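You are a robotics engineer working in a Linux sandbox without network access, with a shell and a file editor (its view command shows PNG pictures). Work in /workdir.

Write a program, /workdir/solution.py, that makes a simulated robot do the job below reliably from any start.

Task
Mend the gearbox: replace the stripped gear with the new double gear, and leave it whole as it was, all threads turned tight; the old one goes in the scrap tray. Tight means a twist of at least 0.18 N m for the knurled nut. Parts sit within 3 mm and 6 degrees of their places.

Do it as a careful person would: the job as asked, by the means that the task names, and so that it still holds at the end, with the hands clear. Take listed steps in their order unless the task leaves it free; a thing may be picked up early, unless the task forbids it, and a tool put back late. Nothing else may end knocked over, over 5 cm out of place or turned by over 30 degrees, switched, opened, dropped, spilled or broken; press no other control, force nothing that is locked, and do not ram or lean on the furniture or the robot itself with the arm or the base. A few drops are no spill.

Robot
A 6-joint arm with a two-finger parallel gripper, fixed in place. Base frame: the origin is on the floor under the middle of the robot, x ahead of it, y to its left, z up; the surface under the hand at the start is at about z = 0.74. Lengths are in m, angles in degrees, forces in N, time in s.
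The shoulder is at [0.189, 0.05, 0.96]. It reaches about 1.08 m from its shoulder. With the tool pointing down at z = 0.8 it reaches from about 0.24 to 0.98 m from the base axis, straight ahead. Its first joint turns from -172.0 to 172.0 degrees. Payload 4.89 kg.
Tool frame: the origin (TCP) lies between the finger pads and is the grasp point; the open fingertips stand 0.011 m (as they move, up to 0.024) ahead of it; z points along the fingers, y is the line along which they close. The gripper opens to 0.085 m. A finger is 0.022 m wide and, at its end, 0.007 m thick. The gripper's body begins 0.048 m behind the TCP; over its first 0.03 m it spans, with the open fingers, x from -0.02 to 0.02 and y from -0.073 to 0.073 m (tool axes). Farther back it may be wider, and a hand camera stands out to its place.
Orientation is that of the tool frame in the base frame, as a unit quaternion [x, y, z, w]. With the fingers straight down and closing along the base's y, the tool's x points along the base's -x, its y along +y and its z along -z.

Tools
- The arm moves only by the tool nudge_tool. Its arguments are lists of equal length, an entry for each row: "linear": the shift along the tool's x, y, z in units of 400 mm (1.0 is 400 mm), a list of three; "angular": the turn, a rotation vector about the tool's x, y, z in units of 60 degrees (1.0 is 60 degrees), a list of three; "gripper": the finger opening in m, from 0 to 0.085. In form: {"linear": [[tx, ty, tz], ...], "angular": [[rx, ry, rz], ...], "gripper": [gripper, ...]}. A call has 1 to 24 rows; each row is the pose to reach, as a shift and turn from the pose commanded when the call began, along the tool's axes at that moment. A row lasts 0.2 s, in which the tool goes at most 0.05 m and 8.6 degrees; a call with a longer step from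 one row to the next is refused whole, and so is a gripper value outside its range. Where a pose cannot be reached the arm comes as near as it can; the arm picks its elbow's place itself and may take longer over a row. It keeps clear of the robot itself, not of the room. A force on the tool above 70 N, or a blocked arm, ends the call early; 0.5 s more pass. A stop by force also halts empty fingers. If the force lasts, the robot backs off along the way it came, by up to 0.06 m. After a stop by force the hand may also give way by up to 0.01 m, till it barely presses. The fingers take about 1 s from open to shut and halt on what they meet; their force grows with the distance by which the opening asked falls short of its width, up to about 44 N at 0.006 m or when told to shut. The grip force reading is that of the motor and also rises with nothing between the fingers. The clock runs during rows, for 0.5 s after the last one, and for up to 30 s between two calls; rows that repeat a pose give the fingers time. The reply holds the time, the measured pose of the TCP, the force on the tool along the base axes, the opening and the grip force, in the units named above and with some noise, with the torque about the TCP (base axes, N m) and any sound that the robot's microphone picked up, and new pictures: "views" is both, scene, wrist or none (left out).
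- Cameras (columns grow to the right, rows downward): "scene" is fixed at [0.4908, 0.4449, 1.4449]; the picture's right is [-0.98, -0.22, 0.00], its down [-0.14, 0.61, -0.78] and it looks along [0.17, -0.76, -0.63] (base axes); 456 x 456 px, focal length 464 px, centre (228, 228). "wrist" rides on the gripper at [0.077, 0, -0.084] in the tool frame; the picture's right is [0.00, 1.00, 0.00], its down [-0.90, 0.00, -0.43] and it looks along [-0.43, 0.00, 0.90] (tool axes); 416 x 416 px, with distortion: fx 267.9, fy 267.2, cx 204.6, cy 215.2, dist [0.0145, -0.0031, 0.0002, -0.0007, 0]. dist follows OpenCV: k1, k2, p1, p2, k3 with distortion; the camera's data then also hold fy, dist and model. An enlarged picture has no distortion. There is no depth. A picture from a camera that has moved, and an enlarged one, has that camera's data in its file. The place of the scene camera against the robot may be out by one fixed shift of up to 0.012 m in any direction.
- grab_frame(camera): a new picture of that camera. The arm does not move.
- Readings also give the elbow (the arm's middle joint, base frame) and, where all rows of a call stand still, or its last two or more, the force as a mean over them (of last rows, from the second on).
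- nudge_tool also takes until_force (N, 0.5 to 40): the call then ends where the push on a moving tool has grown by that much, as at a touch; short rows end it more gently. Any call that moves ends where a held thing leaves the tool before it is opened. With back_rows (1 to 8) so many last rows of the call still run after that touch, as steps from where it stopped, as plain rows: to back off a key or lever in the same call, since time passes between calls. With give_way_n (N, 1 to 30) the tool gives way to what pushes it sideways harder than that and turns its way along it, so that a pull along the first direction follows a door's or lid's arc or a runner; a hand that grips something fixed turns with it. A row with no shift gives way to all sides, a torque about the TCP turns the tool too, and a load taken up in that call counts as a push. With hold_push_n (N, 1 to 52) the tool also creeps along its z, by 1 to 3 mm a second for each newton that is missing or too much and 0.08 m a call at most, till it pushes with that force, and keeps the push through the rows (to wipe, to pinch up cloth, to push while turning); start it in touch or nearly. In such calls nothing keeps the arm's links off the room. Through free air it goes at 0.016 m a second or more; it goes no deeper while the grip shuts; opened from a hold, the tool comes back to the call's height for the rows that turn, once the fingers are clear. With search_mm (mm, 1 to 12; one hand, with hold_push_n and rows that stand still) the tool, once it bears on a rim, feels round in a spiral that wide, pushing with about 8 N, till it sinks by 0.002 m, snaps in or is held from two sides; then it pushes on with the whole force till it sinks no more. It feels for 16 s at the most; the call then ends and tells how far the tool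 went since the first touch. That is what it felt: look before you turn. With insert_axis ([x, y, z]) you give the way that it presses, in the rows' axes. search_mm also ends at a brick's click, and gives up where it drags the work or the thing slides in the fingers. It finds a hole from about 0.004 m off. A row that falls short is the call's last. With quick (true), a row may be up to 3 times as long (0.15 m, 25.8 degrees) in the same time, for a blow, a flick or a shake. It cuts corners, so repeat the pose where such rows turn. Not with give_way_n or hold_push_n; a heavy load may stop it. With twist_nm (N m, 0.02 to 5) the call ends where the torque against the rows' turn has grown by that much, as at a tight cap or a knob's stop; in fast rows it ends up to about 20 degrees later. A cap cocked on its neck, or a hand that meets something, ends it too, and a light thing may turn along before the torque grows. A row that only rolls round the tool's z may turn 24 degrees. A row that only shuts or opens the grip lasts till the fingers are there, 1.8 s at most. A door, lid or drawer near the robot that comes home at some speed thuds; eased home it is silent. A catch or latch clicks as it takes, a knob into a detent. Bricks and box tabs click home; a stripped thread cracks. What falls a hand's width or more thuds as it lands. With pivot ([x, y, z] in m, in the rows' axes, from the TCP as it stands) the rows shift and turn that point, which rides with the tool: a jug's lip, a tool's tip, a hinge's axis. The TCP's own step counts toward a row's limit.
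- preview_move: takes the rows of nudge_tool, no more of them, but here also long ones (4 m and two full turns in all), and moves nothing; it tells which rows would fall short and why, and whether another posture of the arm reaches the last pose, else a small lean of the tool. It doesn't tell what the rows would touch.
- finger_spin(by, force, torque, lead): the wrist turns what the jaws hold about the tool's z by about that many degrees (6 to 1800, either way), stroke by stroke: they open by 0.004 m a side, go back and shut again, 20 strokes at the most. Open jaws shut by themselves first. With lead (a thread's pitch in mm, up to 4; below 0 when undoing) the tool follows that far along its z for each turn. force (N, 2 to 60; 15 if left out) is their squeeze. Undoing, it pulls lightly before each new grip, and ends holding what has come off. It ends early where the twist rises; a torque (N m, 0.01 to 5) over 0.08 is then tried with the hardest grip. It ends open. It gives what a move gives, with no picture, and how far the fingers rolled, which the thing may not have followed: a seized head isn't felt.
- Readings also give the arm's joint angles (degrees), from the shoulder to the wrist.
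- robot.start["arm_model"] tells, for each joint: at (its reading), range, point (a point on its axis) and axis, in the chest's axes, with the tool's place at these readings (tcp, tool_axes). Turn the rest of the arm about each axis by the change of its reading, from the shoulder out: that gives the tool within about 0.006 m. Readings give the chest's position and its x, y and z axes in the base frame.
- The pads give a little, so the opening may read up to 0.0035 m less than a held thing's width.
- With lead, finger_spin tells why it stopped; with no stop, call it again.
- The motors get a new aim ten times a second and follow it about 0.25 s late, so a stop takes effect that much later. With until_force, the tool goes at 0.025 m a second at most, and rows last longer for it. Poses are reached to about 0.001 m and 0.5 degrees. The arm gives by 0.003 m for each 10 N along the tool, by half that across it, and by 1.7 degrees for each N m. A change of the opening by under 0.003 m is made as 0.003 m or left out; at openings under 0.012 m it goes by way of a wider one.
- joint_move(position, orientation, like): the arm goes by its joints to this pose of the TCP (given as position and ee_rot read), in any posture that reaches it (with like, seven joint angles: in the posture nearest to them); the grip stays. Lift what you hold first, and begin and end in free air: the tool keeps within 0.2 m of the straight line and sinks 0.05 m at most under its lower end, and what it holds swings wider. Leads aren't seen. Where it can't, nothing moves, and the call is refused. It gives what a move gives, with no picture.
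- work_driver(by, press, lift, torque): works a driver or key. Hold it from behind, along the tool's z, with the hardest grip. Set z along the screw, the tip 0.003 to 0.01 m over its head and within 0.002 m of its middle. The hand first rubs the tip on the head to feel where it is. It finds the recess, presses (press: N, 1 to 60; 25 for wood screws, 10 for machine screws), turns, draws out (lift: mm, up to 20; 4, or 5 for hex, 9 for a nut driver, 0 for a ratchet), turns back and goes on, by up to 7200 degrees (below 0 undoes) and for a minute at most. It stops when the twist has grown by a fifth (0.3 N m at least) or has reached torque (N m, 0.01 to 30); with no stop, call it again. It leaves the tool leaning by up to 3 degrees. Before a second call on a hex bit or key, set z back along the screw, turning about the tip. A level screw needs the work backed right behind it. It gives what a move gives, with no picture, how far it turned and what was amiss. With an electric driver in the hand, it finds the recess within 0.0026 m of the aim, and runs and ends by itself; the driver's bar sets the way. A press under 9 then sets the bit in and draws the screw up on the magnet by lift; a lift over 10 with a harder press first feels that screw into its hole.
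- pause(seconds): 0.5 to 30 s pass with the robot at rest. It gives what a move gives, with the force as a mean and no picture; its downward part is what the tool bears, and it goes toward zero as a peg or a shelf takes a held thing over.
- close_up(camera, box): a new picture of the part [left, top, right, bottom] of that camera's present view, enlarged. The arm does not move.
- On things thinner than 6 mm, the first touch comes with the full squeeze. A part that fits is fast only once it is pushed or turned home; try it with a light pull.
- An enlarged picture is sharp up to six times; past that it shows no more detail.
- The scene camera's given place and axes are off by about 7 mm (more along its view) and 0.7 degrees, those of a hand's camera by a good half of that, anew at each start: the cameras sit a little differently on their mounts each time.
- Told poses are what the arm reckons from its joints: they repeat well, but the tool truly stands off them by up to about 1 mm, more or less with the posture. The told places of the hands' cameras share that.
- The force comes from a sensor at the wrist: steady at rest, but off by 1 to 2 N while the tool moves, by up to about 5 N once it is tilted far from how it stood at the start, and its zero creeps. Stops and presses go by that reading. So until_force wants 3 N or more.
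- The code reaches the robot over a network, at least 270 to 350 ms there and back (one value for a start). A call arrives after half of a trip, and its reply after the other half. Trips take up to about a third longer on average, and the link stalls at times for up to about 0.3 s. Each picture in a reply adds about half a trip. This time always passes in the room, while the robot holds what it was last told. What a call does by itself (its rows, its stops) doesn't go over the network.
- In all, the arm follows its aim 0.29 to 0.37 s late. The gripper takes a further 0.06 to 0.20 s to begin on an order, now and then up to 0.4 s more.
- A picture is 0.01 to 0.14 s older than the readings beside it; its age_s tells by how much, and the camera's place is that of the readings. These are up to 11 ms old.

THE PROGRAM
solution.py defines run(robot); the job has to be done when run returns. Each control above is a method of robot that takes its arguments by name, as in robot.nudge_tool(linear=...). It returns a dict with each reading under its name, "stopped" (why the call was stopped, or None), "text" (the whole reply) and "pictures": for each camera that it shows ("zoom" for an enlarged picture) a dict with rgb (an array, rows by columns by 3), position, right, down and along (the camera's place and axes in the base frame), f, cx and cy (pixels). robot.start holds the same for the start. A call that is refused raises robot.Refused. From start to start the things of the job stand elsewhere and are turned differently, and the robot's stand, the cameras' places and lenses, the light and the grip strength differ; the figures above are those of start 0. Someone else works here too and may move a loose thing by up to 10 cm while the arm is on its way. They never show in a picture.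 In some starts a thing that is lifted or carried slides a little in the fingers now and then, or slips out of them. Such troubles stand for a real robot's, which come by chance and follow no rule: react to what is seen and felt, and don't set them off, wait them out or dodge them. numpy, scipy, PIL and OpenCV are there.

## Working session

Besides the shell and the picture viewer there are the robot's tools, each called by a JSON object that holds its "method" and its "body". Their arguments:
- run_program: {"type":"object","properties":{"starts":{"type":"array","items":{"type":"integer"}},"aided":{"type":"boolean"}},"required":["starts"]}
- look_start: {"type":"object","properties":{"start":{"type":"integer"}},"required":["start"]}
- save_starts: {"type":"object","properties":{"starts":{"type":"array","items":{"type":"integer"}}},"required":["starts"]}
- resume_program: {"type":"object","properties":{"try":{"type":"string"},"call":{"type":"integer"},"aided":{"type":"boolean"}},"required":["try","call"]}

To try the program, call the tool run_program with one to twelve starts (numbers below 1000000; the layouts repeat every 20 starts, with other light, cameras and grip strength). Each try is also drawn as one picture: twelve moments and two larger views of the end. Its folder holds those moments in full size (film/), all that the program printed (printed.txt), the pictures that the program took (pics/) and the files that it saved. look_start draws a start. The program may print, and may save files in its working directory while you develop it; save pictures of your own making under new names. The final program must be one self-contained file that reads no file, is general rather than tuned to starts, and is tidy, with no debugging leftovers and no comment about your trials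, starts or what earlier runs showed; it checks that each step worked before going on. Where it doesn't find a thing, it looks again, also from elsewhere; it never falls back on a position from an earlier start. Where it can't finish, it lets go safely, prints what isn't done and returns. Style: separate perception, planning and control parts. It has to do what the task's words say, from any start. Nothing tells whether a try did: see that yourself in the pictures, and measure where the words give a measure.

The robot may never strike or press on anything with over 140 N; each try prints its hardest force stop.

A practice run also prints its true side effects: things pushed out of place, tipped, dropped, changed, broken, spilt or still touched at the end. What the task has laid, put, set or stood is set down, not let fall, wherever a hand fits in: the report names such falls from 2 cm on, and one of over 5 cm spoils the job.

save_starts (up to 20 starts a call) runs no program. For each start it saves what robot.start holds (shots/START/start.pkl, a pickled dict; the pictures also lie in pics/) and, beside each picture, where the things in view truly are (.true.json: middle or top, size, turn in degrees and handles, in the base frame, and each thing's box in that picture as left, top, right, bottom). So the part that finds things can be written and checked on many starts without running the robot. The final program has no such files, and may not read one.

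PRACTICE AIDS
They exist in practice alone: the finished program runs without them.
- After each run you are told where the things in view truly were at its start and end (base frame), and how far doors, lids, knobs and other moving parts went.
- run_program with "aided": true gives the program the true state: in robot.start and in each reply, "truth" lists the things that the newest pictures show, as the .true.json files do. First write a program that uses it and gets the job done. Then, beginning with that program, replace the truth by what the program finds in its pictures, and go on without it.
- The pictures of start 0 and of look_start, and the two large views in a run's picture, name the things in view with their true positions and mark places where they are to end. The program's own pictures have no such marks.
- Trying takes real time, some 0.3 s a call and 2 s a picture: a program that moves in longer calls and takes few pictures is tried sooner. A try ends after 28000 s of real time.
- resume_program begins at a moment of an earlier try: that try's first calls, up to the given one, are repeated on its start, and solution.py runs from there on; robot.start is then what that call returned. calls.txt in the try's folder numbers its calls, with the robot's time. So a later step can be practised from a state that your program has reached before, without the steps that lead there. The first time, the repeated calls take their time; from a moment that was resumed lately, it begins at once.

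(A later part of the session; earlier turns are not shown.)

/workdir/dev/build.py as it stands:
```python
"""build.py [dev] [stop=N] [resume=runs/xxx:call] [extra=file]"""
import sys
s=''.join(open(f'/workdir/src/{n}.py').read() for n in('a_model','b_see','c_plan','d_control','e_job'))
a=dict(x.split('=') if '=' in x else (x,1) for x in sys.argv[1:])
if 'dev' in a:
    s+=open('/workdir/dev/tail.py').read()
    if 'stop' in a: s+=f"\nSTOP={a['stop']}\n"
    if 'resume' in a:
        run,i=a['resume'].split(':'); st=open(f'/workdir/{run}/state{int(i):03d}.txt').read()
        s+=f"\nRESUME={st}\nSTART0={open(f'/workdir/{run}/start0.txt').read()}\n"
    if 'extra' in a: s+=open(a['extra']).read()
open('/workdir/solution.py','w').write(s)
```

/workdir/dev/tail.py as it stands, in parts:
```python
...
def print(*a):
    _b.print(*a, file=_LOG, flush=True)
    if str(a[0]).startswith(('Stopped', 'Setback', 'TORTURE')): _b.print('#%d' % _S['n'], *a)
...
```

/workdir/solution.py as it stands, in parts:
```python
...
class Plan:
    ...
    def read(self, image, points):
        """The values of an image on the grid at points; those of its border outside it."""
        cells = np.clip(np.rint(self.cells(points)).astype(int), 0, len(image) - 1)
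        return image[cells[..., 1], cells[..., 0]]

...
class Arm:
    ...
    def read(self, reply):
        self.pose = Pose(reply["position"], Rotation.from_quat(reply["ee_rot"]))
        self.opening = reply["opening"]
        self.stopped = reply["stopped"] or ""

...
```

```bash
cd /workdir && cat dev/tail.py
```

```text
# ---------------- dev logging (not part of the final program)
import pickle, time as _time, os
import builtins as _b
_LOG = open('log.txt', 'w')
def print(*a):
    _b.print(*a, file=_LOG, flush=True)
    if str(a[0]).startswith(('Stopped', 'Setback', 'TORTURE')): _b.print('#%d' % _S['n'], *a)
np.set_printoptions(precision=2, suppress=True, linewidth=200)
_S = {'n': 0, 'job': None, 'fits': 0, 'locs': 0, 'T0': _time.time()}
def _show(pose, ref=Pose()):
    if pose is None: return 'None'
    q = ref.inv() * pose; z = q.rot.apply(UP); return '%s yaw %.2f tilt %.1f to %.0f' % (q.p * 1e3, q.yaw / DEG, q.tilt / DEG, np.arctan2(z[1], z[0]) / DEG)
class _Spy:
    def __init__(s, r): s.r = r; s.start = r.start; s.Refused = r.Refused; s.last = r.start; s.seen = {}
    def __getattr__(s, name):
        def call(**k):
            _S['n'] += 1
            r = getattr(s.r, name)(**k)
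            if name == 'finger_spin' and 'keys' not in _S: _S['keys'] = 1; print('    keys', {a: b for a, b in r.items() if a not in ('truth', 'text', 'pictures')})
            if 'position' in r:
                s.last = r
                o = {a: b for a, b in k.items() if a not in ('linear', 'angular', 'gripper')}
                extra = [l for l in r['text'].split('\n') if not l.startswith(('t:', 'position', 'ee_rot', 'ft_force', 'mean force', 'torque', 'opening', 'grasp_force', 'joint', 'elbow', 'chest'))]
                ex = ' | '.join(extra).replace("the force on the tool changed by as much as was asked; the commanded pose now lies on the row's line, as far along as the tool got", 'FORCE')
                P = Pose(r['position'], Rotation.from_quat(r['ee_rot']))
                print('   #%d t%.0f %s %s -> %s yaw%.1f s%.0f F%s Tz%.2f o%.1f %s' % (_S['n'], r['t'], name[:5], o or '', np.array(r['position']) * 1e3, P.yaw / DEG, slant(P) / DEG, np.array(r.get('mean force', r['ft_force'])), r['torque'][2], r['opening'] * 1e3, ex))
            for i, t in enumerate(r.get('truth', [])):
                if any(w in t['name'] for w in ('gear', 'nut', 'bridge', 'tray')) and 'centre' in t and 'board' not in t['name'] and 'leaf' not in t['name']:
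                    key = (t['name'], tuple(t['centre']), t.get('yaw'), t.get('tilt'))
                    c = np.array(t['centre']); tp = np.array(s.last.get('position', [0, 0, 0]))
                    if key not in s.seen:
                        s.seen[key] = 1
                        rel = ('rel %s' % (Pose(tp, Rotation.from_quat(s.last['ee_rot'])).inv().apply(c) * 1e3).round(0)) if np.linalg.norm(c - tp) < 0.06 else ''
                        print('      TRUE', *key, rel)
            return r
        return call
def _nm(x): return [n for n, v in globals().items() if v is x][0]
def _pk(p): return None if p is None else (p.p.tolist(), p.rot.as_quat().tolist())
def _up(p): return None if p is None else Pose(p[0], Rotation.from_quat(p[1]))
def _pic(picture): return dict(rgb=picture.rgb.clip(0, 255).astype(np.uint8), clear=picture.clear, f=picture.focal, c=picture.centre, told=(picture.told.p, picture.told.rot), cam=(picture.camera.p, picture.camera.rot))
_fit = fit
def fit(picture, shape, colour, guess, *a, **k):
    pose, q = _fit(picture, shape, colour, guess, *a, **k)
    nm = _nm(shape); cn = _nm(colour)
    _S['fits'] += 1; j = _S['job']
    print('    fit%d #%d %s %s q%.2f %s | d %s' % (_S['fits'], _S['n'], nm, cn, q, _show(pose), (pose.p - guess.p) * 1e3))
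    pickle.dump(dict(_pic(picture), shape=nm, colour=cn, guess=(guess.p, guess.rot), pose=(pose.p, pose.rot), q=q, plays=(a, k), tool=(j.arm.pose.p, j.arm.pose.rot), opening=j.arm.opening, board_z=j.bench.board_z, n=_S['n'], state=_state(j)), open('fit%03d.pkl' % _S['fits'], 'wb'))
    return pose, q
_loc = locate
def locate(pictures, shape, colour, board, things, near):
    t0 = _time.process_time(); pose = _loc(pictures, shape, colour, board, things, near); _S['locs'] += 1
    print('    loc%d #%d %s near %s -> %s mid %s (%.1f s)' % (_S['locs'], _S['n'], _nm(shape), near * 1e3, _show(pose), pose and pose.apply(UP * shape.height / 2) * 1e3, _time.process_time() - t0))
    pickle.dump(dict(pictures=[_pic(p) for p in pictures], shape=_nm(shape), colour=_nm(colour), board=_pk(board), things=[(_nm(c), s) for c, s in things], near=near, pose=_pk(pose), state=_state(_S['job'])), open('loc%03d.pkl' % _S['locs'], 'wb'))
    return pose
_cal = calibrate
def calibrate(pictures, frame):
    m, f, q = _cal(pictures, frame); print('    calib', len(pictures), m.p * 1e3, m.rot.as_rotvec() / DEG, _show(f), 'q%.2f' % q); return m, f, q
def _state(j):
    b = j.bench
    return dict(left=len(j.steps), n=_S['n'], z=float(b.board_z), gains=j.eyes.gains.tolist(), poses=[_pk(p) for p in (b.board, b.frame, b.tray, j.eyes.mount)], fixtures=[np.round(f, 4).tolist() for f in b.fixtures],
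                parts=[(p.seated, _pk(p.pose), None if p.last_place is None else np.array(p.last_place).tolist(), bool(p.tumbled)) for p in b.parts])
def _restore(j, st):
    b = j.bench; b.board_z = st['z']; board, b.frame, b.tray, j.eyes.mount = map(_up, st['poses']); b.place_board(board); j.eyes.gains = np.array(st['gains'])
    b.fixtures = [np.array(f) for f in st['fixtures']]
    for p, (s, q, last, t) in zip(b.parts, st['parts']): p.seated = s; p.pose = _up(q); p.last_place = None if last is None else np.array(last); p.tumbled = t
    j.steps = j.steps[-st['left']:]; j.measured = True; _S['n'] = st['n']
def _trace(name):
    f = getattr(Job, name)
    def g(self, *a, **k):
        if name == 'sight_gearbox' and self.measured: open('state%03d.txt' % _S['n'], 'w').write(repr(_state(self)))
        print('  >', name, *[getattr(x, 'name', '') for x in a], *(['after', _S['n'], 'real %.0f' % (_time.time() - _S['T0'])] if name == 'sight_gearbox' else [])); r = f(self, *a, **k)
        if name == 'check_grip': print('    held', r, _show(hand_pose([0, 0, 0], 0) * self.hold.pose))
        if name in ('is_home', 'inspect'): print('    =', r)
        if name == 'aim_at': print('    grasp', _show(r[0]), 'slant %.0f' % (slant(r[0]) / DEG), 'w %.0f' % (r[1].grip.width * 1e3), _show(hand_pose([0, 0, 0], 0) * r[1].pose))
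        if name == 'take_stock':
            for p in self.bench.parts:
                if not p.seated: print('    stock', p.name, _show(p.pose), 'tumbled' if p.tumbled else '')
        return r
    setattr(Job, name, g)
for _n in [n for n in vars(Job) if callable(getattr(Job, n)) and n not in ('work', 'persist', 'go', 'look_from', 'let_go', 'evidence', 'is_there', 'small_teeth', 'is_scrapped', 'empty_hand') and not n.startswith('_')]: _trace(_n)
RESUME = START0 = None
STOP = 11
_init = Job.__init__
def _new_init(self, robot):
    _S['job'] = self; _init(self, robot)
    if RESUME: _restore(self, RESUME)
    if STOP < 11: self.steps = self.steps[:STOP - 11]
Job.__init__ = _new_init
_run = run
def run(robot):
    spy = _Spy(robot)
    if START0:
        spy.start = dict(robot.start); spy.start['arm_model'] = START0['arm_model']; spy.start['chest position'] = START0['chest position']; spy.start['chest axes'] = START0['chest axes']
        now = Pose(robot.start['position'], Rotation.from_quat(robot.start['ee_rot'])); cam = now * _up(START0['camera']); m = cam.rot.as_matrix()
        lens = dict(START0['lens'], rgb=np.zeros((416, 416, 3), np.uint8), position=cam.p, right=m[:, 0], down=m[:, 1], along=m[:, 2]); spy.start['pictures'] = {'wrist': lens, 'scene': {'rgb': np.zeros((456, 456, 3), np.uint8)}}
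    else:
        d = robot.start; lens = {k: (v.tolist() if hasattr(v, 'tolist') else v) for k, v in d['pictures']['wrist'].items() if k != 'rgb'}
        open('start0.txt', 'w').write(repr(dict(arm_model=d['arm_model'], lens=lens, camera=_pk(Pose(d['position'], Rotation.from_quat(d['ee_rot'])).inv() * told_camera(d['pictures']['wrist'])), **{k: d[k] for k in ('chest position', 'chest axes')})))
    if START0: open('start0.txt', 'w').write(repr(START0))
    try: _run(spy)
    except Exception:
        import traceback; print(traceback.format_exc()); raise
    _b.print('real', round(_time.time() - _S['T0']), 'calls', _S['n'], 't', spy.last['t'])
```

```bash
cd /workdir && python3 dev/build.py dev resume=runs/026_start31:36 && python3 -c "import ast;ast.parse(open('solution.py').read())"
```

```text
(no output)
```

{"method": "resume_program", "body": {"try": "026_start31", "call": 36, "aided": true}}

```text
start 31: the program ran to its end; ended at 1453 s after 277 calls; force stops 0; side effects: none; picture: runs/028_start31/film.png
truly, at the start (base frame, m): double gear middle [0.692, -0.683, 0.76], turned 82.0 degrees; output gear middle [0.585, -0.533, 0.811], turned -90.0 degrees; bearing bridge middle [0.585, -0.5, 0.814], turned -90.0 degrees; knurled nut middle [0.585, -0.427, 0.825], turned -90.0 degrees; knurled nut middle [0.585, -0.573, 0.825], turned -90.0 degrees; stripped gear middle [0.585, -0.496, 0.798], turned -90.0 degrees; scrap tray top [0.61, -0.295, 0.754], turned -90.0 degrees; control knob middle [0.691, 0.037, 0.752], turned -90.0 degrees; control knob middle [0.691, 0.093, 0.752], turned -90.0 degrees; fuse middle [0.745, 0.028, 0.753], turned -90.0 degrees; relay middle [0.757, 0.093, 0.761], turned -75.0 degrees; fuse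 middle [0.787, 0.028, 0.753], turned -90.0 degrees; relay middle [0.819, 0.093, 0.761], turned -165.0 degrees; fuse middle [0.829, 0.028, 0.753], turned -90.0 degrees; gearbox leaflet middle [0.891, -0.213, 0.873], turned -92.0 degrees; scrap tray middle [0.61, -0.295, 0.763], turned -90.0 degrees
truly, at the end (base frame, m): double gear middle [0.589, -0.494, 0.798], turned -17.0 degrees; output gear middle [0.591, -0.53, 0.811], turned 178.0 degrees; bearing bridge middle [0.589, -0.498, 0.814], turned -86.0 degrees; knurled nut middle [0.585, -0.425, 0.825], turned 64.0 degrees; knurled nut middle [0.594, -0.571, 0.825], turned -147.0 degrees; stripped gear middle [0.61, -0.296, 0.764], turned -126.0 degrees; scrap tray top [0.61, -0.295, 0.754], turned -90.0 degrees; gearbox frame middle [0.589, -0.498, 0.788], turned -87.0 degrees; gearbox project board middle [0.595, -0.5, 0.749], turned -90.0 degrees; scrap tray middle [0.61, -0.295, 0.763], turned -90.0 degrees
truly, parts that move: motor pinion turns from 0 (shut) to 360 (open) degrees: 0 at the start, 0 to 0 on the way, 0 at the end
real 918 calls 313 t 1452.9
```

```bash
cd /workdir && sleep 240; wc -l /tmp/tl_new4.txt /tmp/tl_new5.txt; pgrep -f tl.py; grep -n "Setback\|> shove\|grasp \[" runs/028_start31/log.txt | cut -c1-160 | head -40
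```

```text
  250 /tmp/tl_new4.txt
  285 /tmp/tl_new5.txt
  535 total
47:    grasp [ 583.65 -426.59  844.73] yaw -90.03 tilt 180.0 to 180 slant 0 w 26 [  0.   -0.  -26.5] yaw 0.00 tilt 0.0 to 0
91:    grasp [ 583.54 -499.59  833.36] yaw 90.01 tilt 180.0 to 0 slant 0 w 28 [  0.    -0.   -23.13] yaw -180.00 tilt 0.0 to 0
128:    grasp [ 583.45 -531.98  833.23] yaw 120.01 tilt 180.0 to 30 slant 0 w 14 [  0.  -0. -35.] yaw 150.00 tilt 0.0 to 0
165:    grasp [ 583.59 -495.68  821.55] yaw 125.77 tilt 180.0 to 36 slant 0 w 23 [  0.    -0.   -33.33] yaw -108.00 tilt 0.0 to 0
207:    grasp [ 690.16 -682.57  785.  ] yaw 152.55 tilt 176.0 to -27 slant 4 w 23 [  0.98  -0.   -34.79] yaw -36.07 tilt 4.0 to 180
248:    grasp [ 508.51 -498.66  783.55] yaw -171.73 tilt 180.0 to 98 slant 0 w 23 [ -0.    -0.   -33.33] yaw -144.00 tilt 0.0 to 0
300:    grasp [ 560.36 -651.95  785.23] yaw 179.64 tilt 180.0 to 90 slant 0 w 14 [  0.  -0. -35.] yaw -180.00 tilt 0.0 to 0
351:    grasp [ 694.61 -542.82  774.86] yaw 89.57 tilt 180.0 to -0 slant 0 w 28 [  0.    -0.   -24.63] yaw -180.00 tilt 0.0 to 0
400:    grasp [ 678.17 -425.38  776.73] yaw 180.00 tilt 180.0 to 90 slant 0 w 26 [  0.   -0.  -26.5] yaw -180.00 tilt 0.0 to 0
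460:    grasp [ 621.06 -603.46  776.65] yaw 107.25 tilt 162.0 to 107 slant 18 w 26 [ 17.56  -0.   -20.28] yaw 0.00 tilt 72.0 to -180
523:    grasp [ 550.45 -658.99  776.73] yaw -120.00 tilt 180.0 to 150 slant 0 w 26 [ -0.   -0.  -26.5] yaw 120.00 tilt 0.0 to 15
```

```bash
cd /workdir && python3 - <<'EOF'
def rd(f):
    d={}
    for l in open(f):
        k=l.split()[0]; d[k]=(l.split('|')[0], l.split('|')[-1].rsplit(' ',1)[0].strip())
    return d
a,b=rd('/tmp/tl_new4.txt'),rd('/tmp/tl_new5.txt')
for k in a:
    if a[k][1]!=b[k][1]: print(a[k][0],'|',a[k][1],'|',b[k][1])
EOF
cat src/d_control.py; cat src/a_model.py
```

```text
# ======================================================================================
# Control
# ======================================================================================

MOST_ROWS = 24      # in one call


class Dropped(Setback):
    """The held part has left the fingers."""


class Arm:
    """Moves the tool to poses in the base frame, keeping track of the pose last commanded."""

    def __init__(self, robot, reach):
        self.robot, self.reach = robot, reach
        self.read(robot.start)
        self.resync()
        self.grip = min(self.opening, FULL_OPENING)
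        self.held_width = None

    def read(self, reply):
        self.pose = Pose(reply["position"], Rotation.from_quat(reply["ee_rot"]))
        self.opening = reply["opening"]
        self.stopped = reply["stopped"] or ""

    def resync(self):
        self.aim, self.readings = self.pose, 1

    def send(self, poses, **options):
        """One call of rows. After a free move, the measured pose refines the commanded one."""
        steps = [self.aim.inv() * pose for pose in poses]
        self.read(self.robot.nudge_tool(
            linear=[(step.p / 0.4).tolist() for step in steps],
            angular=[(step.rot.as_rotvec() / (60 * DEG)).tolist() for step in steps],
            gripper=[float(self.grip)] * len(steps), **options))
        self.aim = poses[-1]
        short = not self.pose.is_near(self.aim, 4 * MM, 2.5 * DEG)
        if self.stopped or short or set(options) - {"until_force"}:
            self.resync()
        else:
            self.readings += 1
            self.aim = self.aim.varied(self.aim.change_to(self.pose) / min(self.readings, 5))
        if self.held_width and (self.opening < self.held_width - 4.5 * MM or "left the tool" in self.stopped):
            self.held_width = None
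            raise Dropped("the part has left the fingers")
        return not self.stopped and not short

    def line(self, target, step):
        """The rows, of at most `step`, that go straight to a pose."""
        change = self.aim.change_to(target)
        count = int(np.ceil(max(np.linalg.norm(change[:3]) / step, np.linalg.norm(change[3:]) / (8 * DEG), 1)))
        return [self.aim.varied(change * (row + 1) / count) for row in range(count)]

    def travel(self, target, step):
        """Goes straight to a pose; tells whether it got there."""
        poses = self.line(target, step) + [target]
        return all(self.send(poses[row:row + MOST_ROWS]) for row in range(0, len(poses), MOST_ROWS))

    def move(self, target):
        """A move through free air, turning the way that the wrist's range allows."""
        twists = self.reach.twist(self.aim), self.reach.twist(target)
        legs = [target]
        if abs(twists[1] - twists[0]) > 150 * DEG:
            half = Pose((self.aim.p + target.p) / 2, target.rot)
            legs.insert(0, half.turned(np.mean(twists) - self.reach.twist(half)))
        step = 20 * MM if self.held_width else 40 * MM
        for leg in legs:
            if not self.travel(leg, step) and (self.stopped or not self.travel(leg, step / 2)):
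                raise Setback(f"the arm did not get where it was sent ({self.stopped or 'out of reach'})")

    def feel(self, target, step=2 * MM, force=4.0, **options):
        """Goes slowly towards a pose, in one call; tells whether it met something on the way."""
        step = max(step, np.linalg.norm(target.p - self.aim.p) / (MOST_ROWS - 0.5))
        return not self.send(self.line(target, step), until_force=force, **options)

    def search(self):
        """Presses lightly and feels round for the hole."""
        self.send([self.aim] * 3, hold_push_n=8, search_mm=4)

    def twirl(self, axis, angle, push=True):
        """Turns the hand about an upright axis, pressing down lightly if asked."""
        count = int(np.ceil(abs(angle) / (8 * DEG)))
        poses = [level(axis, angle * (row + 1) / count) * Pose(-axis) * self.aim for row in range(count)]
        self.send(poses, **({"hold_push_n": 3, "give_way_n": 3} if push else {}))

    def set_fingers(self, opening):
        self.held_width = None
        if abs(opening - self.opening) > 1.5 * MM or opening != self.grip:
            self.grip = opening
            self.send([self.aim] * 3)

    def close_on(self, width):
        """Shuts the fingers; tells whether they hold something about that wide."""
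        self.set_fingers(0.0)
        if -3.5 * MM < self.opening - width < 2.5 * MM:
            self.held_width = width
        return self.held_width is not None

    def spin(self, turns, torque, width):
        """Turns a nut stroke by stroke, following its thread; gives the turns made."""
        reply = self.robot.finger_spin(by=360 * turns, force=30, torque=torque,
                                       lead=float(np.copysign(THREAD_PITCH_MM, turns)))
        self.read(reply)
        self.resync()
        holding = abs(self.opening - width) < 3 * MM
        self.held_width, self.grip = (width, 0.0) if holding else (None, min(self.opening, FULL_OPENING))
        return abs(reply["fingers rolled"]) / 360


class Eyes:
    """Takes pictures with the hand camera and the scene camera."""

    def __init__(self, robot, arm):
        self.robot, self.arm = robot, arm
        self.lens = robot.start["pictures"]["wrist"]
        self.camera = arm.pose.inv() * told_camera(self.lens)       # in the tool frame
        self.mount, self.gains = Pose(), np.ones(3)

    def scene(self):
        size = self.robot.start["pictures"]["scene"]["rgb"].shape[0]
        return Picture(self.robot.close_up(camera="scene", box=[0, 0, size, size])["pictures"]["zoom"])

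    def look(self, points=None):
        """A picture from the hand camera, enlarged on the points if there are any."""
        size = self.lens["rgb"].shape[0]
        left, top, side = 0, 0, size
        if points is not None:
            local = (self.arm.pose * self.camera * self.mount).inv().apply(points)
            pixels = local[:, :2] / np.maximum(local[:, 2:], 0.02) * self.lens["f"]
            pixels = np.clip(pixels + [self.lens["cx"], self.lens["cy"]], 0, size)
            side = int(np.clip(np.ptp(pixels, axis=0).max(), size / 5, size))
            corner = (pixels.min(axis=0) + pixels.max(axis=0) - side) / 2
            left, top = (int(c) for c in np.clip(corner, 0, size - side))
        shot = self.robot.close_up(camera="wrist", box=[left, top, left + side, top + side])
        hand = [self.arm.pose.apply(solid) for solid in hand_solids(self.arm.opening)]
        return Picture(shot["pictures"]["zoom"], self.mount, hand, self.gains)
"""Mend the gearbox: take it apart, swap the stripped gear for the new one, put it together again.

The file has five parts: geometry and part models, perception, planning, control, and the job.
Lengths are in metres and angles in radians, unless a name or a unit says otherwise.
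"""
import contextlib
import itertools

import cv2
import numpy as np
from scipy.linalg import block_diag
from scipy.ndimage import map_coordinates
from scipy.optimize import least_squares
from scipy.spatial.transform import Rotation

MM = 1e-3
DEG = np.pi / 180
UP = np.array([0.0, 0.0, 1.0])


class Trouble(Exception):
    """The job cannot be finished; the message says why."""


class Setback(Trouble):
    """An attempt has failed, and may be made again after a fresh look."""


# ======================================================================================
# Geometry and part models
# ======================================================================================

class Pose:
    """A rigid transform."""

    def __init__(self, p=(0.0, 0.0, 0.0), rot=None):
        self.p = np.array(p, float)
        self.rot = Rotation.identity() if rot is None else rot

    def __mul__(self, other):
        return Pose(self.apply(other.p), self.rot * other.rot)

    def inv(self):
        return Pose(-self.rot.inv().apply(self.p), self.rot.inv())

    def apply(self, points):
        return np.asarray(points, float) @ self.rot.as_matrix().T + self.p

    def shifted(self, shift):
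        return Pose(self.p + shift, self.rot)

    def raised(self, height):
        return self.shifted(UP * height)

    def at_height(self, z):
        return self.raised(z - self.p[2])

    def varied(self, change):
        """Shifted by change[:3] and turned about its own origin by change[3:6], in outer axes."""
        return Pose(self.p + change[:3], Rotation.from_rotvec(change[3:6]) * self.rot)

    def change_to(self, other):
        return np.append(other.p - self.p, (other.rot * self.rot.inv()).as_rotvec())

    def is_near(self, other, distance, angle):
        change = self.change_to(other)
        return np.linalg.norm(change[:3]) < distance and np.linalg.norm(change[3:]) < angle

    def turned(self, angle):
        return self.varied([0, 0, 0, 0, 0, angle])

    @property
    def yaw(self):
        x = self.rot.apply([1, 0, 0])
        return np.arctan2(x[1], x[0])

    @property
    def tilt(self):
        return np.arccos(np.clip(self.rot.apply(UP)[2], -1, 1))


def level(p, yaw=0.0):
    return Pose(p, Rotation.from_euler("z", yaw))


def wrap(angle, period=2 * np.pi):
    return (angle + period / 2) % period - period / 2


def heading(angle):
    return np.array([np.cos(angle), np.sin(angle), 0.0])


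def apart(a, b):
    """Horizontal distance between two points."""
    return float(np.hypot(a[0] - b[0], a[1] - b[1]))


def beyond(pose, size, points):
    """How far points lie outside a level rectangle, seen from above; negative inside it."""
    return (np.abs(pose.inv().apply(points)[..., :2]) - size / 2).max(axis=-1)


def circle(radius, x=0.0, corners=32):
    angle = np.arange(corners) * 2 * np.pi / corners
    return np.column_stack([x + radius * np.cos(angle), radius * np.sin(angle)])


def rectangle(length, width, corner=0.0):
    outline = []
    for quarter, (sx, sy) in enumerate([(1, 1), (-1, 1), (-1, -1), (1, -1)]):
        for angle in (quarter + np.linspace(0, 1, 4 if corner else 1)) * np.pi / 2:
            outline.append([sx * (length / 2 - corner) + corner * np.cos(angle),
                            sy * (width / 2 - corner) + corner * np.sin(angle)])
    return np.array(outline)


def toothed_wheel(teeth, bottom, top):
    """The prisms of a spur gear of module 2 mm, with one tooth along x."""
    pitch = teeth * MM
    tooth = pitch * np.array([1, 0]) + MM * np.array(
        [[-2.7, -1.25], [0, -1.1], [1.9, -0.35], [1.9, 0.35], [0, 1.1], [-2.7, 1.25]])
    prisms = [(circle(pitch - 2.5 * MM, corners=2 * teeth), bottom, top)]
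    for angle in np.arange(teeth) * 2 * np.pi / teeth:
        c, s = np.cos(angle), np.sin(angle)
        prisms.append((tooth @ [[c, s], [-s, c]], bottom + 0.5 * MM, top - 0.7 * MM))
    return prisms


def stretch(outline, bottom, top):
    """The corners of an upright prism."""
    return np.vstack([np.column_stack([outline, np.full(len(outline), z)]) for z in (bottom, top)])


def edge_points(outline, z, spacing):
    """Points along a counter-clockwise outline at height z, with the outward normal at each."""
    rows = []
    for a, b in zip(outline, np.roll(outline, -1, axis=0)):
        length = np.linalg.norm(b - a)
        count = max(1, round(length / spacing))
        for share in (np.arange(count) + 0.5) / count:
            rows.append([*(a + share * (b - a)), z, (b - a)[1] / length, (a - b)[0] / length, 0.0])
    return np.array(rows)


def spread(solids, cell):
    """Points all over convex point sets, about one to a cell."""
    points = np.vstack([np.linspace(a, b, 2 + int(np.linalg.norm(b - a) / cell))
                        for solid in solids for a, b in itertools.combinations(solid, 2)])
    corners = np.vstack(solids)
    return np.vstack([corners, points[np.unique(np.rint(points / cell), axis=0, return_index=True)[1]]])


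class Shape:
    """A part as convex upright prisms, origin in the middle of its underside, holes in its top.
    `bulk` is a rougher form of it, whose first prism gives the footprint."""

    def __init__(self, prisms, period, spacing, holes=(), bulk=None):
        bulk = bulk or prisms
        self.solids = [stretch(*prism) for prism in prisms]
        self.bulk = [stretch(*prism) for prism in bulk]
        self.corners = np.vstack(self.bulk)
        self.footprint = bulk[0][0]
        self.area = cv2.contourArea(self.footprint.astype(np.float32))
        self.radius = np.linalg.norm(self.footprint, axis=1).max()
        self.height = self.corners[:, 2].max()
        self.waist = (bulk[0][1] + bulk[0][2]) / 2      # height of the middle of its widest prism
        self.period = period        # turn after which the outline repeats; 0 for a round one
        self.oblong = period == np.pi
        self.edges = np.vstack([edge_points(outline, z, spacing)
                                for outline, bottom, top in prisms for z in {bottom, top}])
        self.rims = np.vstack([edge_points(hole[::-1], self.height, spacing) for hole in holes]
                              or [np.zeros((0, 6))])

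    def surroundings(self, pose, margin):
        """Points that enclose the part with a margin."""
        length, width = np.abs(self.footprint).max(axis=0) + margin
        outline = rectangle(2 * length, 2 * width) if self.oblong else circle(length)
        return pose.apply(stretch(outline, 0, self.height))

    def upper_faces(self, pose):
        """The corners of each face of a box-like part that looks upwards."""
        up = pose.rot.inv().apply(UP)
        return [pose.apply(self.corners[along > along.max() - 1 * MM])
                for along in (self.corners * np.sign(up)).T[np.abs(up) > 0.35]]


BIG_TEETH, SMALL_TEETH = 26, 10
BIG_PITCH, SMALL_PITCH = 2 * np.pi / BIG_TEETH, 2 * np.pi / SMALL_TEETH


def gear_shape(core, hub, height):
    """A wheel with a hub on it, whose radius is `hub` with its teeth, if any, and `core` without."""
    return Shape(toothed_wheel(BIG_TEETH, 0, 8 * MM) + [(circle(core), 8 * MM, height)],
                 BIG_PITCH, 1.2 * MM, [circle(3.25 * MM)],
                 [(circle(27 * MM, corners=24), 0, 8 * MM), (circle(hub, corners=12), 8 * MM, height)])


BOARD_SIZE = np.array([588, 328]) * MM      # of its teal face
BOARD_THICKNESS = 10 * MM
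FIXTURE_HEIGHT = 10 * MM                    # of the pegs and rails on it

# Places in the gearbox: origin in the middle of the top of its plate, x towards the output gear.
PLATE_SIZE = np.array([170, 74]) * MM
PLATE_ABOVE_BOARD = 35 * MM
STUD_X = 73 * MM
STUD_TOP = 41 * MM
AXLE_TOP = 31.5 * MM
PINION_TOP = np.array([-40.0, 0, 12]) * MM
DOUBLE_SEAT = np.array([-3.7, 0, 3]) * MM
OUTPUT_SEAT = np.array([32.6, 0, 13]) * MM
BRIDGE_SEAT = np.array([0.0, 0, 25]) * MM
NUT_SEATS = [np.array([side * STUD_X, 0, 33 * MM]) for side in (1, -1)]
GEARBOX_TOP = 47 * MM
THREAD_PITCH_MM = 1.0
NUT_TURNS = 6                   # from where a nut's thread catches to its seat

PLATE_SHAPE = Shape([(rectangle(*PLATE_SIZE), -0.5 * MM, -0.5 * MM)], np.pi, 3 * MM)
DOUBLE_SHAPE = gear_shape(7.5 * MM, 11 * MM, 20 * MM)
OUTPUT_SHAPE = gear_shape(7 * MM, 7 * MM, 26 * MM)
NUT_SHAPE = Shape([(circle(12.7 * MM, corners=64), 4 * MM, 14 * MM), (circle(6 * MM), 0, 4 * MM)],
                  0, 1.2 * MM, [circle(3.3 * MM)],
                  [(circle(12.9 * MM, corners=20), 4 * MM, 14 * MM), (circle(6.5 * MM, corners=12), 0, 4 * MM)])
BRIDGE_SHAPE = Shape([(rectangle(168 * MM, 28 * MM, 5 * MM), 0, 8 * MM)], np.pi, 1.5 * MM,
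                     [circle(7.3 * MM, OUTPUT_SEAT[0]), circle(3.25 * MM, DOUBLE_SEAT[0], 16),
                      circle(3.5 * MM, STUD_X, 16), circle(3.5 * MM, -STUD_X, 16)])
TRAY_SIZE = np.array([120, 100]) * MM
TRAY_SHAPE = Shape([(rectangle(*TRAY_SIZE, 8 * MM), 0, 26 * MM)], np.pi, 3 * MM)
TRAY_FLOOR = 4 * MM
TRAY_SOLIDS = [stretch(rectangle(*TRAY_SIZE), 0, TRAY_FLOOR)] + [
    stretch(rectangle(*(TRAY_SIZE - np.abs(side) * (TRAY_SIZE - 4 * MM))) + side * (TRAY_SIZE / 2 - 2 * MM),
            0, TRAY_SHAPE.height) for side in np.array([[1, 0], [-1, 0], [0, 1], [0, -1]])]

# The fixed parts of the gearbox: what is under the plate, the plate with its pins, the motor pinion.
GEARBOX_BASE = stretch(rectangle(*PLATE_SIZE), -PLATE_ABOVE_BOARD, -6 * MM)
GEARBOX_METAL = [stretch(rectangle(*PLATE_SIZE), -6 * MM, 0)] + [
    stretch(circle(radius, x, 12), 0, top)
    for x, shoulder, tip in ((STUD_X, BRIDGE_SEAT[2], STUD_TOP), (-STUD_X, BRIDGE_SEAT[2], STUD_TOP),
                             (OUTPUT_SEAT[0], OUTPUT_SEAT[2], AXLE_TOP), (DOUBLE_SEAT[0], DOUBLE_SEAT[2], AXLE_TOP))
    for radius, top in ((6 * MM, shoulder), (3 * MM, tip))]
MOTOR_PINION = stretch(circle(12 * MM, PINION_TOP[0], 12), 0, PINION_TOP[2])

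# What may stand above the plate and hide its edges.
GEARBOX_WORKS = [stretch(rectangle(174 * MM, 30 * MM), 0, GEARBOX_TOP),
                 stretch(circle(29 * MM, DOUBLE_SEAT[0]), 0, 12 * MM),
                 stretch(circle(29 * MM, OUTPUT_SEAT[0]), 12 * MM, 22 * MM)]

# The hand, in the tool frame.
TOOL_DOWN = Rotation.from_euler("x", np.pi)     # fingers down, camera on the side of +x
FULL_OPENING = 85 * MM


def fingertip(opening):
    """How far the fingertips stand ahead of the TCP."""
    return np.interp(opening, np.array([0, 14, 26, 40, 56, 70, 85]) * MM,
                     np.array([23.6, 24.0, 23.5, 22.3, 19.5, 15.8, 10.6]) * MM)


def hand_solids(opening):
    """Convex point sets that cover the fingers, their links and the gripper's body."""
    tip, half = fingertip(opening), opening / 2

    def slab(width, inner, outer, z):
        return [[x, y, z] for x in (-width, width) for y in (inner, outer)]

    finger = np.array(slab(11.5 * MM, half - 0.3 * MM, half + 8.5 * MM, tip + 0.5 * MM)
                      + slab(11.5 * MM, half - 0.3 * MM, half + 15 * MM, tip - 12 * MM)
                      + slab(13 * MM, half - 0.3 * MM, half + 18 * MM, tip - 40 * MM))
    link = np.array(slab(19 * MM, half, half + 20 * MM, tip - 33 * MM)
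                    + slab(20 * MM, half + 20 * MM, half + 40 * MM, tip - 50 * MM)
                    + slab(20 * MM, 8 * MM, 75 * MM, -70 * MM))
    body = np.array(slab(21 * MM, -40 * MM, 40 * MM, -47 * MM) + slab(38 * MM, -45 * MM, 45 * MM, -75 * MM))
    return [finger, link, finger * [1, -1, 1], link * [1, -1, 1], body]


def hand_pose(position, yaw, lean=0.0):
    """Fingers down with the camera towards `yaw`, then the fingers swung away from it by `lean`."""
    return Pose(position, Rotation.from_euler("z", yaw) * TOOL_DOWN * Rotation.from_euler("y", -lean))


def backed_off(tool, distance):
    return tool * Pose([0, 0, -distance])


def slant(tool):
    """How far the fingers are from pointing straight down."""
    return np.pi - tool.tilt
```

```bash
cd /workdir && rm -rf old/src_v5 && cp -r src old/src_v5 && python3 dev/build.py dev extra=dev/torture.py && python3 -c "import ast;ast.parse(open('solution.py').read())"
```

```text
(no output)
```

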